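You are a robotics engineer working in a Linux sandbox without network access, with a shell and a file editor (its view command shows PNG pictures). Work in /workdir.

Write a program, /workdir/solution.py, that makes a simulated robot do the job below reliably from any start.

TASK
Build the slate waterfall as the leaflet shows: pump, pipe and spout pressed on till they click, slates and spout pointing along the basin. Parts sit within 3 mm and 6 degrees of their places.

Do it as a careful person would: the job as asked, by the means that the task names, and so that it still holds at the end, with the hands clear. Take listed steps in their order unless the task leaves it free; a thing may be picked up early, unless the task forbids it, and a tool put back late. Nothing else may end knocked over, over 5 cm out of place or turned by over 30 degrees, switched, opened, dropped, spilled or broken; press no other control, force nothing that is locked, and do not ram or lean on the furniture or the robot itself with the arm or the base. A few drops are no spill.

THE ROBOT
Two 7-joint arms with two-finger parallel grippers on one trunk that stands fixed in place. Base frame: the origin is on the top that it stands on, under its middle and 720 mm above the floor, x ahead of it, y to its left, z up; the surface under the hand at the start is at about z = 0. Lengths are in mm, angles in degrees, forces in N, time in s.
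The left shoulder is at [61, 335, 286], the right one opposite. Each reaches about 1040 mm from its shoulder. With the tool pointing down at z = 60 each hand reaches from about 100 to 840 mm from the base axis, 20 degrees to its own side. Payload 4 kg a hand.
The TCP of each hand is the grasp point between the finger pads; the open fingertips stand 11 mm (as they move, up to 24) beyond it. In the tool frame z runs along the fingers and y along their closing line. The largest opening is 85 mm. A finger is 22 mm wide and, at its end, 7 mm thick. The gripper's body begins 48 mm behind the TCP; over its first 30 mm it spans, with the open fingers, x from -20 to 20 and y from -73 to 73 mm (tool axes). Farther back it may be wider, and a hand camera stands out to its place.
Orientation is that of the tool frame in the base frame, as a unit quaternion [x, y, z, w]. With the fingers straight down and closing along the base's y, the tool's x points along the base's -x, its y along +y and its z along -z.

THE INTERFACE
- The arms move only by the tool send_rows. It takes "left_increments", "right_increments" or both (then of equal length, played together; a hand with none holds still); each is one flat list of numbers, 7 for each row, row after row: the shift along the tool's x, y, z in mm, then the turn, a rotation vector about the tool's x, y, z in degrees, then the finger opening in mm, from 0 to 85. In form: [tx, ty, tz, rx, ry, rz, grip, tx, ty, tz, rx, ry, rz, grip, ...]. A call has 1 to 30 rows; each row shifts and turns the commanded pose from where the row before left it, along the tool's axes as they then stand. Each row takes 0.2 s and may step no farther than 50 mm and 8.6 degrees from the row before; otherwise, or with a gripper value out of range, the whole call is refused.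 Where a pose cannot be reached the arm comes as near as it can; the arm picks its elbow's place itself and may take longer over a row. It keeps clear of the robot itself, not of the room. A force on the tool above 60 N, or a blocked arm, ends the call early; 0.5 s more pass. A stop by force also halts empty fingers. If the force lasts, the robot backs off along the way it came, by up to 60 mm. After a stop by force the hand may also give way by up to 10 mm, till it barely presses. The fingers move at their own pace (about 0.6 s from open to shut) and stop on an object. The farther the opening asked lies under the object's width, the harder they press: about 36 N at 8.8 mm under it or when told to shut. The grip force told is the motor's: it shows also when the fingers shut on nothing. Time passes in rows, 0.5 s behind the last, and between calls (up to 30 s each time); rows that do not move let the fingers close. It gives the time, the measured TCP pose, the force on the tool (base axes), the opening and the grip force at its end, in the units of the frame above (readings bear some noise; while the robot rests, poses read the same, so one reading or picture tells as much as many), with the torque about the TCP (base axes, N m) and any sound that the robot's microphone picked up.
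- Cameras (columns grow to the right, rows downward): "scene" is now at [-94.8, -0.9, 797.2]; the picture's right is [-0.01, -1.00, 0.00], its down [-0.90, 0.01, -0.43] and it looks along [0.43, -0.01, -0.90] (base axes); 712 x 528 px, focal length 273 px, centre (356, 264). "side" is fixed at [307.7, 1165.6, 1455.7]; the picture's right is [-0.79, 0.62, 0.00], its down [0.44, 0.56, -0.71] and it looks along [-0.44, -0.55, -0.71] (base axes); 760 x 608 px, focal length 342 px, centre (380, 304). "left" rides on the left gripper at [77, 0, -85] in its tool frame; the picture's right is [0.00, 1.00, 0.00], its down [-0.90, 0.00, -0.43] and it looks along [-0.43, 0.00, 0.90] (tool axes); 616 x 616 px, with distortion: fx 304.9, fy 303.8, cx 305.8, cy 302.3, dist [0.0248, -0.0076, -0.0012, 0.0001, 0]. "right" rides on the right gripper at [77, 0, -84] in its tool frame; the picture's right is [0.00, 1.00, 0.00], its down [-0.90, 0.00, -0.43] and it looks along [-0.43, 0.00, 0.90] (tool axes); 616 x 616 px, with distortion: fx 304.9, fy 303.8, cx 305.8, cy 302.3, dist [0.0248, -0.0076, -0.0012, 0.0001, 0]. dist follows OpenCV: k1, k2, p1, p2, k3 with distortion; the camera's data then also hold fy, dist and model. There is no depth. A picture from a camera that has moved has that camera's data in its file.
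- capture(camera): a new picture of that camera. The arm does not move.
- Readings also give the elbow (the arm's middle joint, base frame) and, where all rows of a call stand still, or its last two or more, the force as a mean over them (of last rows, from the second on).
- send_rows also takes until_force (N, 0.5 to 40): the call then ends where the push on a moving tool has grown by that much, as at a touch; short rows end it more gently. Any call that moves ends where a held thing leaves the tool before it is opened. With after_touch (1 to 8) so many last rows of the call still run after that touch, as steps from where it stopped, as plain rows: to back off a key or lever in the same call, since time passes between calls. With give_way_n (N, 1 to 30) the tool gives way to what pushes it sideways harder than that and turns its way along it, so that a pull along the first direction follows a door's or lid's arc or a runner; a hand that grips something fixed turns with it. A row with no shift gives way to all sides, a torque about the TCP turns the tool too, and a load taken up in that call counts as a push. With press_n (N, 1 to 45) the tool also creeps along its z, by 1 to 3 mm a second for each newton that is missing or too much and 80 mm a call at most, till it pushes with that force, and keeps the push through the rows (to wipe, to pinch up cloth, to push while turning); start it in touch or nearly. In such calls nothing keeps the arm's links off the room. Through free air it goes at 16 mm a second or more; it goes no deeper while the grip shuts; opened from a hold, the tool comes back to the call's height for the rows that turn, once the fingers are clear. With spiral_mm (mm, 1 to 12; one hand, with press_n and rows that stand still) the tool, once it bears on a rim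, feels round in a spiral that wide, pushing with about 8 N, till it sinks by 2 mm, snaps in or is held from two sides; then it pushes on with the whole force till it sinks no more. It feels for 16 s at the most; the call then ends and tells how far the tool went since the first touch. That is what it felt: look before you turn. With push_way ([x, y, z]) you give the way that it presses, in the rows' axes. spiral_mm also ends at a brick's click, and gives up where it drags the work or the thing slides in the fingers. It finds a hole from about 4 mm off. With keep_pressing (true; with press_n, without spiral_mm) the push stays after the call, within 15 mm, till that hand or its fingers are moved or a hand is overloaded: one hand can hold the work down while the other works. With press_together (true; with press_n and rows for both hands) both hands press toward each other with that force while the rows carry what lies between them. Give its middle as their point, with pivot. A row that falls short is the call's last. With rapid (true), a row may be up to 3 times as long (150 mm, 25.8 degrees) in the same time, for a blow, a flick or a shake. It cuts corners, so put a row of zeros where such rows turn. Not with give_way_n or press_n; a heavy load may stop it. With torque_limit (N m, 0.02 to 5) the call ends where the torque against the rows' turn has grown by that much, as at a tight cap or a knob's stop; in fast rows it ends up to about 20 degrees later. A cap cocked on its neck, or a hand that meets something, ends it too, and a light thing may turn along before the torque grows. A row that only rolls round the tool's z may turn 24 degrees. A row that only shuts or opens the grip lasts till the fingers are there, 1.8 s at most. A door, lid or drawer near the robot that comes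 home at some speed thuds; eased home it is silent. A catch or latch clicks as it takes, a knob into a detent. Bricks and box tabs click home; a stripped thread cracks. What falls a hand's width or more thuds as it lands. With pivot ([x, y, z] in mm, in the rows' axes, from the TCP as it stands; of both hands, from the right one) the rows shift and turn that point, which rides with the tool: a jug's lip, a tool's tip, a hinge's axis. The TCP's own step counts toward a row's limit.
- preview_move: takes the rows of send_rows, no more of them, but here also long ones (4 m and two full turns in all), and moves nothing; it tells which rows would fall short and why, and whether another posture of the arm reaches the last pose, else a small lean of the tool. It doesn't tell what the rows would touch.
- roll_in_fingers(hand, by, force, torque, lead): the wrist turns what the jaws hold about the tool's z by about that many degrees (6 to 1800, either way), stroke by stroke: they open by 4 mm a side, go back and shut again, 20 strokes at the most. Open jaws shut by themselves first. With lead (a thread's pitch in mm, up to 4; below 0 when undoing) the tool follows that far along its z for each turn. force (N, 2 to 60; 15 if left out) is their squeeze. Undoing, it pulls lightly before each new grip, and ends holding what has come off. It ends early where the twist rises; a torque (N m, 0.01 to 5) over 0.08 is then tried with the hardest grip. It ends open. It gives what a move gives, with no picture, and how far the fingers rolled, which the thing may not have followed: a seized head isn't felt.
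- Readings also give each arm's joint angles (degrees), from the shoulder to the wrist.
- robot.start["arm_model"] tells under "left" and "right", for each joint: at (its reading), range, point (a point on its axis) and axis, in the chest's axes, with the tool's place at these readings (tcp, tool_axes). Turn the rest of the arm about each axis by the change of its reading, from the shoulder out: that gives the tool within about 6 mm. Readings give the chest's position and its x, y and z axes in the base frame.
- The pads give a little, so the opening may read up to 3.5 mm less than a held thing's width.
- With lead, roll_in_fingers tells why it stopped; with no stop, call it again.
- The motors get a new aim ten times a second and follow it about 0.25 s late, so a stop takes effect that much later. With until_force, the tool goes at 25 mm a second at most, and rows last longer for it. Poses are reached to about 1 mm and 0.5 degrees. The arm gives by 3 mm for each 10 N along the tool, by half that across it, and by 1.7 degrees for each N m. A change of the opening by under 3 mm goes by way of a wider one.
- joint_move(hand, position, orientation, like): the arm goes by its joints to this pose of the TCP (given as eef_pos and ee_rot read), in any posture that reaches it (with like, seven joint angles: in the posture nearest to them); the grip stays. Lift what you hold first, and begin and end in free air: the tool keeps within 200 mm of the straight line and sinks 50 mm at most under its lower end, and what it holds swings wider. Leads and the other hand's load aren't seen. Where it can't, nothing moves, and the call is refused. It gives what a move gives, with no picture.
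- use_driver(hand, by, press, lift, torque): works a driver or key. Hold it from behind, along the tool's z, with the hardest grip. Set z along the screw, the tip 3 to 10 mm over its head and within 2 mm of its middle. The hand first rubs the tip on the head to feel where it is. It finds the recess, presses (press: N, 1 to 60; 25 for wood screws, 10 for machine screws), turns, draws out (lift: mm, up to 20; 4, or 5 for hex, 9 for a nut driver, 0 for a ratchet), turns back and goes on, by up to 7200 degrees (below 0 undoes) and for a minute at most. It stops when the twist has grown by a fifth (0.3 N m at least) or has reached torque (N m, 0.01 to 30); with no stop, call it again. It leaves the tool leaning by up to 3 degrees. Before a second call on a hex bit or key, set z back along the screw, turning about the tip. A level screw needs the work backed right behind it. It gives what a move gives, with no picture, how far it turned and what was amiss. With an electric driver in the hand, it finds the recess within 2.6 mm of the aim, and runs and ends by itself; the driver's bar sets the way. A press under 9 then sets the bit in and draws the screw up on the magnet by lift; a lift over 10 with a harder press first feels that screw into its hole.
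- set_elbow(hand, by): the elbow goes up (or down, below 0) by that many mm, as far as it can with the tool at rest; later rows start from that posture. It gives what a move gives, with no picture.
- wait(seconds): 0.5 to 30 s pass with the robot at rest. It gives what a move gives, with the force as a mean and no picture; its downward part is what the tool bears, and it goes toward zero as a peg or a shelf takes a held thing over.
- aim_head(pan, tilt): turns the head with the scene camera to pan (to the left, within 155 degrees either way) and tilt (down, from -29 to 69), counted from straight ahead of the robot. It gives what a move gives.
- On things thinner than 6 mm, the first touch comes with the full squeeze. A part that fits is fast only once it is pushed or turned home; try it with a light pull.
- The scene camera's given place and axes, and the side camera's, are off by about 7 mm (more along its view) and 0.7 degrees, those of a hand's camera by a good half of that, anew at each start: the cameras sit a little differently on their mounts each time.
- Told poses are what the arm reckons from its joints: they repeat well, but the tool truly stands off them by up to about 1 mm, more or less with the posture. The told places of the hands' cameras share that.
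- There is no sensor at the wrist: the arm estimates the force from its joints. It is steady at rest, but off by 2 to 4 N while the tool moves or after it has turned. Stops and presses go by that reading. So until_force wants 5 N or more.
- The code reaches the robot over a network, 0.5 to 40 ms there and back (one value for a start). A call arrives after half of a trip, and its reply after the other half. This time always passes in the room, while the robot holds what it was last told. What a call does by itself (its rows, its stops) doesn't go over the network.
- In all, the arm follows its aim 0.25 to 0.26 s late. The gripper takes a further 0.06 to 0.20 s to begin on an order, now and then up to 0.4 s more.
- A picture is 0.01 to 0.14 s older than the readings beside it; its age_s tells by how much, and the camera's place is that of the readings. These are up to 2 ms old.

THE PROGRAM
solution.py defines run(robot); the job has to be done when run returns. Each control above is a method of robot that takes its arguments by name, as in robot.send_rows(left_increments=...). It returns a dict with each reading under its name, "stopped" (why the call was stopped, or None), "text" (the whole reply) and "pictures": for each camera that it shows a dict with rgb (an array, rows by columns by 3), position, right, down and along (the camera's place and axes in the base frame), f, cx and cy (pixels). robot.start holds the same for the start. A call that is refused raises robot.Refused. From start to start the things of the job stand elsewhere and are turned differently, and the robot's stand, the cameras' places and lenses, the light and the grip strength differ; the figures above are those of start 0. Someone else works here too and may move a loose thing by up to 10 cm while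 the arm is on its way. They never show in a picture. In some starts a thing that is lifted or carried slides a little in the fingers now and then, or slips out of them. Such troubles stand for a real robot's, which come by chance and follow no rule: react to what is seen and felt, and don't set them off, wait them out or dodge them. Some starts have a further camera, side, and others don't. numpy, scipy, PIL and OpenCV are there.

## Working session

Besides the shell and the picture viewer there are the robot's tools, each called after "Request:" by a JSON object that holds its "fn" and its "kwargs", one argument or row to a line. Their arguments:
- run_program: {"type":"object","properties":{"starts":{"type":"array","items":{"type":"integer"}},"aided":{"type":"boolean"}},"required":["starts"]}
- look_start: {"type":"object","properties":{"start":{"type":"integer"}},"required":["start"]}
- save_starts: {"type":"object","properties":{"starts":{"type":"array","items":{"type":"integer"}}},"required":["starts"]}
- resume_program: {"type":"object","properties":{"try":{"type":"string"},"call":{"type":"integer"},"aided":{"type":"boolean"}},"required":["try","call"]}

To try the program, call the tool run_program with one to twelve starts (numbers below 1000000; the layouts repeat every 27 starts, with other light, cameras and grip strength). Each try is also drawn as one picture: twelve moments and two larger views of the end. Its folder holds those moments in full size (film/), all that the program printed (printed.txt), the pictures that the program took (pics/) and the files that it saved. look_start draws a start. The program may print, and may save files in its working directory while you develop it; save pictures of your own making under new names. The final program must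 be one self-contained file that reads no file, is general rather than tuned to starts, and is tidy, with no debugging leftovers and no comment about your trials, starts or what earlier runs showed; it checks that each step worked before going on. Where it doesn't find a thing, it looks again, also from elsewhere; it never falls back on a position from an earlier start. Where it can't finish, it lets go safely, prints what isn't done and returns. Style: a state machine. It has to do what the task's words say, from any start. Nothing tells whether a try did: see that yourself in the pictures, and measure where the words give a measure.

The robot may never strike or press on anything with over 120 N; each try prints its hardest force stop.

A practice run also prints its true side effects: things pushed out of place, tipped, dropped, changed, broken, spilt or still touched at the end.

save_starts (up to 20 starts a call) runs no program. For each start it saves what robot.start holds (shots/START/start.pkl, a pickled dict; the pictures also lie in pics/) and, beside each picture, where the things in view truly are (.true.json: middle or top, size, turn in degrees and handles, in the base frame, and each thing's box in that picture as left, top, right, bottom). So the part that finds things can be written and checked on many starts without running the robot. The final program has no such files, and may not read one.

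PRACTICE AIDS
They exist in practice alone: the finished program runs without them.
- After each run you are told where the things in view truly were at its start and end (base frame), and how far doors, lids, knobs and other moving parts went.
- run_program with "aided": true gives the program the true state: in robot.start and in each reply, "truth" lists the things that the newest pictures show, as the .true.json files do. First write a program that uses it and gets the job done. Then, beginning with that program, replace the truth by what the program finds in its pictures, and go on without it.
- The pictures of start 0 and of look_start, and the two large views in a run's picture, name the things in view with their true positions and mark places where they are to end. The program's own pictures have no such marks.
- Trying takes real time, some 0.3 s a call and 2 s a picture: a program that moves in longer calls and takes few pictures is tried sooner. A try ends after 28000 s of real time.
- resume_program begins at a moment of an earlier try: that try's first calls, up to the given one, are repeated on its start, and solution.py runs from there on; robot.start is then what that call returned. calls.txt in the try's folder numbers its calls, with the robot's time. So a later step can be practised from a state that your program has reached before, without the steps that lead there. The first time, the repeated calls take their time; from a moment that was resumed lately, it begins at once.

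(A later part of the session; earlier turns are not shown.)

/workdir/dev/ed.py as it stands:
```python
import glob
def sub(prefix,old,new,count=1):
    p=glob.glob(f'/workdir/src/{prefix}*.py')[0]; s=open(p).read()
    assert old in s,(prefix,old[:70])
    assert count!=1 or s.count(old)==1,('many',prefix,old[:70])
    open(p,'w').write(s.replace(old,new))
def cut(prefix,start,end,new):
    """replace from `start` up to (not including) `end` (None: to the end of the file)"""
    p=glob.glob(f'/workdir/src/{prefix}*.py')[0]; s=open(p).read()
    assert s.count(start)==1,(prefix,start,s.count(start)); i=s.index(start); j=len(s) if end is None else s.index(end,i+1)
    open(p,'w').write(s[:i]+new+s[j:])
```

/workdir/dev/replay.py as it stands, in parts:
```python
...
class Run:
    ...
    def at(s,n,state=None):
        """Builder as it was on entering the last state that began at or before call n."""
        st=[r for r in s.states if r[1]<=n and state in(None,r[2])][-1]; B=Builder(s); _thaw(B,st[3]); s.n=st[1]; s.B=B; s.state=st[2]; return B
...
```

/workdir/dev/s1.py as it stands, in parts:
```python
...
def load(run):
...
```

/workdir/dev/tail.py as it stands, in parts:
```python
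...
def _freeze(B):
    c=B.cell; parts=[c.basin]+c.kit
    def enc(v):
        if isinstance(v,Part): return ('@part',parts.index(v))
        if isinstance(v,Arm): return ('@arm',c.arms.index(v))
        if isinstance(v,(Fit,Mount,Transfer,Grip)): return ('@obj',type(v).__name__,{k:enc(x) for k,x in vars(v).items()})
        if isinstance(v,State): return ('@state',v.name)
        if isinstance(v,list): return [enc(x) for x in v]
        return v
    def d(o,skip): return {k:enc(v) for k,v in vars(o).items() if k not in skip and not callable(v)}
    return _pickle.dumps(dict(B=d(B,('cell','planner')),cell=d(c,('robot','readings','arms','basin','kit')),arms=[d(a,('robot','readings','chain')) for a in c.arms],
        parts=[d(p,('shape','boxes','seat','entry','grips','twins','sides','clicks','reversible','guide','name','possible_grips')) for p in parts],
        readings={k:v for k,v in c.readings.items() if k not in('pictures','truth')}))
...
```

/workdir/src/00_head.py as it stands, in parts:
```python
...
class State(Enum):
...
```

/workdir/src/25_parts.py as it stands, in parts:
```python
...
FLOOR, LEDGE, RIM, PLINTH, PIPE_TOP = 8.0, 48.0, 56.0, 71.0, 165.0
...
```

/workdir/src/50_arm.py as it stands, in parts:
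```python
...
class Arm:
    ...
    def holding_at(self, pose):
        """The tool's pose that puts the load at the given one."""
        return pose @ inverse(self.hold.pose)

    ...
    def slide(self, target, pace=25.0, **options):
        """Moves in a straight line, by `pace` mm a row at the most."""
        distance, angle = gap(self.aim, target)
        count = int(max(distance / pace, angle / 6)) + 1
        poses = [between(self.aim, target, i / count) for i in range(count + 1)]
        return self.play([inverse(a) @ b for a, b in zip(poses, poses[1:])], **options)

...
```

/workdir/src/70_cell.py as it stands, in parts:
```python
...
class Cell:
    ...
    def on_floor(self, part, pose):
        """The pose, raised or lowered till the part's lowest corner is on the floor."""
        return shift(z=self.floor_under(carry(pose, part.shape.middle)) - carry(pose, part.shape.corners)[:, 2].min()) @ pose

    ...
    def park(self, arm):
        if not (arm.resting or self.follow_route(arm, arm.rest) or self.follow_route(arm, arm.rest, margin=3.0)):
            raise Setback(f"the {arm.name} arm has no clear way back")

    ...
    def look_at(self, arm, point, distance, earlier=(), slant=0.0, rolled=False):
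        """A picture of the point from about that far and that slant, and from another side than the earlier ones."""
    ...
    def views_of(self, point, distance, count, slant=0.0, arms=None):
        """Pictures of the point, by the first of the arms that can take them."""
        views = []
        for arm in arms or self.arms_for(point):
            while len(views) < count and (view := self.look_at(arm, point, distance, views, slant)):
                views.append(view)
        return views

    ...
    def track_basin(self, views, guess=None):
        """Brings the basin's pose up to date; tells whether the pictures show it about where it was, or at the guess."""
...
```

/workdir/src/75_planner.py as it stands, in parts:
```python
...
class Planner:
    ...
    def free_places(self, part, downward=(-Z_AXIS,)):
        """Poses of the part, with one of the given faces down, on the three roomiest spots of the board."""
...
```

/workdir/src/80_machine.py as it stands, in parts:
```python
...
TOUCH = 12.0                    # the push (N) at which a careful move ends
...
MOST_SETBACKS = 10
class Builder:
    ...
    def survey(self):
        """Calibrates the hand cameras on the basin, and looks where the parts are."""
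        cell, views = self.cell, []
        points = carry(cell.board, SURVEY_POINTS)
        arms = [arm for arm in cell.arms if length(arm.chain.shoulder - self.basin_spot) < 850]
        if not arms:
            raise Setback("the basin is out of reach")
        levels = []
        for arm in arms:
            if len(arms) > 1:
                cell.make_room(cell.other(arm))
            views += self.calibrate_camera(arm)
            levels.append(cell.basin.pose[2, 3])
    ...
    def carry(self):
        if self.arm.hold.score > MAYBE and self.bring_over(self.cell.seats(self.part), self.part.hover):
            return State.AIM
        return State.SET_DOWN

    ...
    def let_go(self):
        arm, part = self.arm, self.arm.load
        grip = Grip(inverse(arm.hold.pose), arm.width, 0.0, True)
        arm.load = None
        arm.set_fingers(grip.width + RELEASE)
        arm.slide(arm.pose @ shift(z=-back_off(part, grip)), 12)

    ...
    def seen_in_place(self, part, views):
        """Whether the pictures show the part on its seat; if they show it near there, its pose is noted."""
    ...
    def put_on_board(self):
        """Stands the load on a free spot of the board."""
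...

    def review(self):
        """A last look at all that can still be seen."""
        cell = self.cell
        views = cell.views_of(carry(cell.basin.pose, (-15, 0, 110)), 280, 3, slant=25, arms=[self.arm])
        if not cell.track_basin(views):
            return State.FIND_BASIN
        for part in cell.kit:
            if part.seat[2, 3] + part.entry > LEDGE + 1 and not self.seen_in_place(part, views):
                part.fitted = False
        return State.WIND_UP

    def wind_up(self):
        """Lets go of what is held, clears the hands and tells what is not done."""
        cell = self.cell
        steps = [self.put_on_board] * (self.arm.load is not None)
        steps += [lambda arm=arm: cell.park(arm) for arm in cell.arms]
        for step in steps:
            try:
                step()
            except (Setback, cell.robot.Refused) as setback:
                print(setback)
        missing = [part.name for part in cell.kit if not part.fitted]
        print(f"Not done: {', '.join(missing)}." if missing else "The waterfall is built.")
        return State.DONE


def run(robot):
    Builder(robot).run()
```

```bash
cd /workdir; cat src/60_plan.py src/75_planner.py; cat dev/build.py
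```

```text
# ---------------------------------------------------------------- choosing a grip

@dataclass(order=True)
class Transfer:
    """One way to take a part from where it lies, such that it can be brought to a goal."""
    cost: float
    arm: Arm = field(compare=False)
    lies: np.ndarray = field(compare=False)     # the part's pose, of those that look the same
    tool: np.ndarray = field(compare=False)     # in the part's frame
    width: float = field(compare=False)
    opening: float = field(compare=False)
    joints: np.ndarray = field(compare=False)   # the posture to begin in


LIFT = 45.0                     # how far a part is raised straight up before it is carried
HOP = 14.0                      # how far it is raised to be dragged
PUSHING_GAP = 21.0              # how far behind a part the fingers come down to push it
RELEASE = 9.0                   # how much wider than a part the fingers open to let it go


def tightness(room):
    """The cost of a clearance: nothing when ample, infinite when there is none."""
    return np.where(room > 0.7, 3 * np.clip(1 - room / 6, 0, 1) ** 2 + np.clip(0.5 - room / 24, 0, 1), np.inf)


def back_off(part, grip):
    """How far the tool has to draw back along its axis till the fingertips are clear of the part."""
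    nearest = carry(inverse(grip.tool), part.box_corners)[:, 2].min()
    return float(np.clip(fingertip(grip.width) - nearest + 14, 40, 85))


def add_strain(space, tracks, costs):
    """For tracks (two axes of them) that cost that much: the postures to begin in, and the costs with the arm's strain."""
    joints, open_ = np.zeros((*costs.shape, 7)), np.isfinite(costs)
    if open_.any():
        joints[open_], strain = space.reach(tracks[open_], hand_balls(60))
        costs[open_] += strain + (joints[open_][:, 6] / 200) ** 2
    return joints, costs


def pick_options(space, part, choices):
    """For each grip: the best twin and opening to take the part with, the posture before it and the cost."""
    tools = part.pose @ np.array(part.twins) @ np.array([grip.tool for grip in choices])[:, None]
    away = np.array([[shift(z=-back_off(part, grip) * share) for share in (1, 0.5, 0.2, 0)] for grip in choices])
    tracks = np.concatenate([tools[:, :, None] @ away[:, None], shift(z=LIFT) @ tools[:, :, None]], axis=2)
    widths = np.array([[grip.width] * len(part.twins) for grip in choices])
    costs, openings = np.full(widths.shape, np.inf), np.zeros(widths.shape)
    for width in np.unique(widths):
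        open_ = (widths == width) & (tools[..., 2, 2] < -0.1)
        for spare, extra in ((6, 1.5), (10, 0.5), (18, 0)):
            opening, cost = min(width + spare, 85), np.full(widths.shape, np.inf)
            cost[open_] = tightness(space.track_room(tracks[open_], hand_balls(opening))) + extra
            openings[cost < costs], costs, open_ = opening, np.minimum(cost, costs), np.isfinite(cost)
    costs += 3 * (1 + tools[..., 2, 2]) ** 2 + [[grip.cost] for grip in choices]
    for tool in part.failed_grasps:
        costs += 3 * (np.abs(tools - tool)[..., :3, :3].max(axis=(2, 3)) < 0.25)
    joints, costs = add_strain(space, tracks, costs)
    best = np.arange(len(costs)), costs.argmin(axis=1)
    return best[1], openings[best], joints[best], costs[best]


def place_options(space, part, goals, height, choices, grace=0.0):
    """For each grip and goal: the posture to lower the part in from that height, and the cost."""
    tracks, costs = [], []
    for grip in choices:
        tools = np.array(goals) @ grip.tool
        tracks.append(np.stack([shift(z=height * share) @ tools for share in (1, 0.66, 0.33, 0)]
                               + [tools @ shift(z=-back_off(part, grip))], axis=1))
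        costs.append(tightness(space.track_room(tracks[-1], hand_balls(grip.width + RELEASE)) + grace))
    return add_strain(space, np.array(tracks), np.array(costs))


def transfers(spaces, part, goals, height, choices):
    """The ways, with any of the arms and grips, to bring the part to one of the goals; the best first."""
    found, count = [], 8
    while choices:
        batch, choices, count = choices[:count], choices[count:], 2 * count
        for space in spaces:
            picks = [pick for pick in zip(batch, *pick_options(space, part, batch)) if np.isfinite(pick[-1])]
            place_costs = place_options(space, part, goals, height, [pick[0] for pick in picks])[1].min(axis=1) if picks else ()
            found += [Transfer(cost + more + 0.6 * space.arm.resting, space.arm, part.pose @ part.twins[twin], grip.tool,
                               grip.width, opening, joints)
                      for (grip, twin, opening, joints, cost), more in zip(picks, place_costs) if np.isfinite(more)]
        found.sort()
        while found and (not choices or found[0].cost < choices[0].cost + 1):
            yield found.pop(0)


# ---------------------------------------------------------------- planning the next move

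@dataclass(order=True)
class Plan:
    cost: float                                 # of the hardest move that it leads to, with some more for each detour
    part: Part = field(compare=False)
    transfer: Transfer = field(compare=False)
    places: list = field(compare=False)         # where the part is to go, unless to its seat
    state: State = field(compare=False, default=State.PICK)


EASY = 6.5                      # the cost under which no other plans are weighed
HOPELESS = 20.0                 # the cost of a move after which no way onward is known


class Planner:
    """Finds the next move toward fitting a part: straight to its seat, or by one of several detours."""

    def __init__(self, cell):
        self.cell = cell

    def best_plan(self, part):
        plans = []
        for plan in itertools.chain(self.straight(part), self.regrips(part), self.clearings(part), self.drags(part),
                                    self.shoves(part)):
            plans.append(plan)
            if plan.cost < EASY:
                break
        return min(plans, default=None)

    def ways(self, part, goals=None, without=()):
        """The ways to bring the part to one of the goals, or else to its seat; the best first."""
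        cell = self.cell
        spaces = [cell.space(arm, part, *without) for arm in cell.arms_for(part.middle)]
        if goals is None:
            return transfers(spaces, part, cell.seats(part), part.hover, [grip for grip in part.possible_grips if grip.fits])
        return transfers(spaces, part, goals, LIFT, part.possible_grips if goals else [])

    def open_way(self, ways):
        """The first of the ways to whose beginning there is a route."""
        return next((way for way in itertools.islice(ways, 5)
                     if self.cell.space(way.arm).route(way.joints, hand_balls(way.opening))), None)

    def clutter(self, *without):
        """All that stands on the bench or around it."""
        cell = self.cell
        return Boxes(cell.obstacles(*without) + [(cell.board, *box) for box in SURROUNDINGS + SUPPORTS[2:]]
                     + [TRUNK] + [box for arm in cell.arms for box in arm.column(40)])

    def free_places(self, part, downward=(-Z_AXIS,)):
        """Poses of the part, with one of the given faces down, on the three roomiest spots of the board."""
        board, clutter, places = self.cell.board, self.clutter(part), []
        spots = np.array(grid(range(-320, 321, 20), range(-100, 81, 20), (0,), 0))[:, :3]
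        spots = spots[spots[:, 1] > BOARD[0][1] + 0.8 * part.shape.radius]
        merit = clutter.clearance(carry(board, spots)[:, None], 0, part.shape.radius + 70) - length(spots * [0.06, 0.2, 0])
        rotations = np.reshape([spin @ swing(face, -Z_AXIS) for face in downward for spin in spins(12)], (-1, 4, 4))[:, :3, :3]
        heights = (rotations[:, 2] @ (part.shape.middle - part.shape.corners).T).max(axis=1)
        for _ in range(3):
            spot = spots[np.argmax(merit)]
            merit[length(spots - spot) < 110] = -np.inf
            poses = board @ placed(rotations, part.shape.middle, spot + Z_AXIS * heights[:, None])
            places += list(poses[clutter.clearance(*placed_balls(poses, part.balls())) > 6])
        return places

    def straight(self, part):
        if way := self.open_way(self.ways(part)):
            yield Plan(way.cost, part, way, [])

    def regrips(self, part):
        """Plans to put the part down where it can be taken better: upright, or else on a side."""
        upright = self.free_places(part)
        for places, next_goals, detours in ((upright, None, 1), (self.free_places(part, part.sides), upright, 3)):
            if way := self.open_way(self.ways(part, places)):
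                _, (costs,) = place_options(self.cell.space(way.arm, part), part, places, LIFT, [way])
                for index in np.argsort(costs)[:min(np.isfinite(costs).sum(), 10)]:
                    for onward in itertools.islice(self.ways(part.lying_at(places[index]), next_goals, [part]), 1):
                        cost = max(way.cost + costs[index] - costs.min(), onward.cost)
                        yield Plan(cost + detours, part, way, [places[index]])
                yield Plan(way.cost + detours + 15, part, way, places)
            if tilt(part.pose) < 45:
                break

    def clearings(self, part):
        """Plans to take a neighbour out of the way."""
        for other in self.cell.things(part):
            if not other.fitted and length(other.middle - part.middle) < 100 + other.shape.radius:
                onward = next(self.ways(part, self.free_places(part), [other]), None)
                places = [pose for pose in self.free_places(other) if length(pose[:3, 3] - part.middle) > 150]
                if way := self.open_way(self.ways(other, places)):
                    yield Plan(max(way.cost, onward.cost if onward else HOPELESS) + 2, other, way, places)

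    def drags(self, part):
        """Plans to pinch the part from above, whichever way its faces point, and draw it to where it has more room."""
        pinches = []
        for angle in range(0, 360, 20):
            across = turn(Z_AXIS, angle)[:3, 1]
            spread = (carry(part.pose, part.box_corners) - part.middle) @ across
            if np.ptp(spread) < 75:
                point = part.middle + across * (spread.min() + spread.max()) / 2
                pinches += grips(point, 4 * np.ceil(np.ptp(spread) / 4), (6, 0), (angle,), most_lean=40)
        return self.shifts(State.DRAG, part, pinches, self.roomier_steps(part))

    def shoves(self, part):
        """Plans to push the part with shut fingers to where it has more room."""
        floor = self.cell.floor_under(part.middle)
        for step in [step for step in self.roomier_steps(part) if self.cell.floor_under(part.middle + step) == floor][:12]:
            behind = ((part.middle - carry(part.pose, part.shape.corners)) @ unit(step)).max() + PUSHING_GAP
            x, y, _ = part.middle - behind * unit(step)
            pushes = grips((x, y, floor + 8), 0, (0,), heading(step) + np.arange(0, 360, 45), cost=1, most_lean=30)
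            yield from self.shifts(State.SHOVE, part, pushes, [step])

    def shifts(self, state, part, holds, steps):
        """Plans to move the part in a straight line by one of the steps, with one of the grips (given in the base frame)."""
        holds = [replace(grip, tool=inverse(part.pose) @ grip.tool) for grip in holds]
        goals = [self.cell.on_floor(part, shift(*step) @ part.pose) for step in steps]
        if way := self.open_way(self.ways(replace(part, grips=holds, twins=(np.eye(4),)), goals, [part])):
            space, tool = self.cell.space(way.arm, part), shift(z=HOP * (state is State.DRAG)) @ part.pose @ way.tool
            sweeps = np.array([[shift(*share * step) @ tool for share in np.linspace(0, 1, 12)] for step in steps])
            costs = place_options(space, part, goals, LIFT, [way])[1][0] + tightness(space.track_room(sweeps, hand_balls(way.width)))
            for index in np.flatnonzero(np.isfinite(costs))[:6]:
                onward = next(self.ways(part.lying_at(goals[index]), self.free_places(part), [part]), None)
                yield Plan(max(way.cost, onward.cost if onward else HOPELESS) + 3, part, way, [goals[index]], state)

    def roomier_steps(self, part):
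        """Level steps along which nothing is in the part's way and that end on even ground; the most promising first."""
        cell, clutter, balls = self.cell, self.clutter(part), part.balls()
        steps = carry(turn(Z_AXIS, heading(part.pose[:3, 0])), np.vstack([ring(far, 0, sides=16) for far in range(30, 181, 30)]))
        ends = part.middle + steps
        merit = clutter.clearance(ends[:, None], 0, 75) - length(steps) / 12 - length(ends - cell.board[:3, 3]) / 10
        floors = cell.floor_under(ends[:, None] + ring(0.6 * part.shape.radius, 0, sides=8))
        good = (np.ptp(floors, axis=1) < 1) & (floors[:, 0] < cell.board[2, 3] + 1)
        needed = min(clutter.clearance(*placed_balls([part.pose], balls))[0], 0) - 2
        for share in np.linspace(0.1, 1, 10):
            good &= clutter.clearance(*placed_balls([shift(*share * step) @ part.pose for step in steps], balls)) > needed
        return steps[good][np.argsort(-merit[good])]


# usage: build.py [resume RUN CALL [STATE]] [stop EXPR]
import sys,glob,pickle
src=''.join(open(f).read() for f in sorted(glob.glob('/workdir/src/*.py')))+open('/workdir/dev/tail.py').read()
a=sys.argv[1:]
def records(run):
    f=open(glob.glob(f'/workdir/runs/*{run}*/log.pkl')[0],'rb')
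    while True:
        try: yield pickle.load(f)
        except EOFError: return
if 'resume' in a:
    i=a.index('resume'); R=list(records(a[i+1])); st=[r for r in R if r[0]=='state' and r[1]==int(a[i+2]) and (len(a)<i+4 or not a[i+3].isupper() or r[2]==a[i+3])][0]
    src+=f'_RESUME={pickle.dumps((R[0][1],st[2],st[3]))!r}\n'; print('resume',st[1:3])
if 'stop' in a: src+=f"_STOP=lambda B,st,p: {a[a.index('stop')+1]}\n"
open('/workdir/solution.py','w').write(src); compile(src,'s','exec')
```

```bash
cd /workdir/dev; python3 - <<'E'
from ed import *
cut('80','    def review(self):','        missing = [part.name','''    def review(self):
        """A last look at all that can still be seen. What is amiss and has nothing on top of it is taken up again."""
        cell = self.cell
        views = cell.views_of(carry(cell.basin.pose, (-15, 0, 110)), 280, 3, slant=25, arms=[self.arm])
        if not cell.track_basin(views):
            return State.FIND_BASIN
        amiss = [part for part in cell.kit if part.seat[2, 3] + part.entry > LEDGE + 1 and not self.seen_in_place(part, views)]
        for part in amiss:
            if part.clicks or not part.threads:
                self.part, part.fitted = part, False
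                part.setbacks += MOST_SETBACKS // 3
                return State.VERIFY if part.setbacks < MOST_SETBACKS else State.WIND_UP
        for part in amiss:
            part.fitted = False
        return State.WIND_UP

    def unload(self):
        """Puts the load on the board or, failing that, on whatever is under it."""
        try:
            self.put_on_board()
        finally:
            if self.arm.load is not None:
                self.arm.slide(self.arm.holding_at(self.cell.on_floor(self.arm.load, self.arm.load.pose)), 4, until_force=TOUCH)
                self.let_go()

    def wind_up(self):
        """Lets go of what is held, clears the hands and tells what is not done."""
        cell = self.cell
        steps = [self.unload] * (self.arm.load is not None)
        steps += [lambda arm=arm: cell.park(arm) for arm in cell.arms]
        for step in steps:
            try:
                step()
            except (Setback, cell.robot.Refused) as setback:
                print(setback)
''')
sub('80','''        cell, views = self.cell, []
        while len(views) < 9 and (view := cell.look_at(arm, self.basin_spot, 330, views[-4:], 28, rolled=True)):''','''        cell, views = self.cell, []
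        distance = (330, 280, 380)[cell.basin.setbacks % 3]
        while len(views) < 9 and (view := cell.look_at(arm, self.basin_spot, distance, views[-4:], 28, rolled=True)):''')
E
cat > c8.py <<'E'
from replay import *
R=Run('015_start56'); B=R.at(100,'PLAN')
for p in B.cell.kit: print(p.name,len(B.planner.free_places(p)),len(B.planner.free_places(p,p.sides)))
E
python3 c8.py; sed -i "s/'reversible','guide'/'reversible','rolls','guide'/" tail.py; python3 build.py; python3 -c "
print([(s,s%27) for s in (55,98,100,101,102,106,107,81,93,103,95,97)])"
```

```text
pump 36 144
filter block 36 72
pipe 36 0
grate 12 0
long slate 18 36
medium slate 36 36
short slate 36 36
spout 36 72
first fern 36 28
second fern 36 28
[(55, 1), (98, 17), (100, 19), (101, 20), (102, 21), (106, 25), (107, 26), (81, 0), (93, 12), (103, 22), (95, 14), (97, 16)]
```

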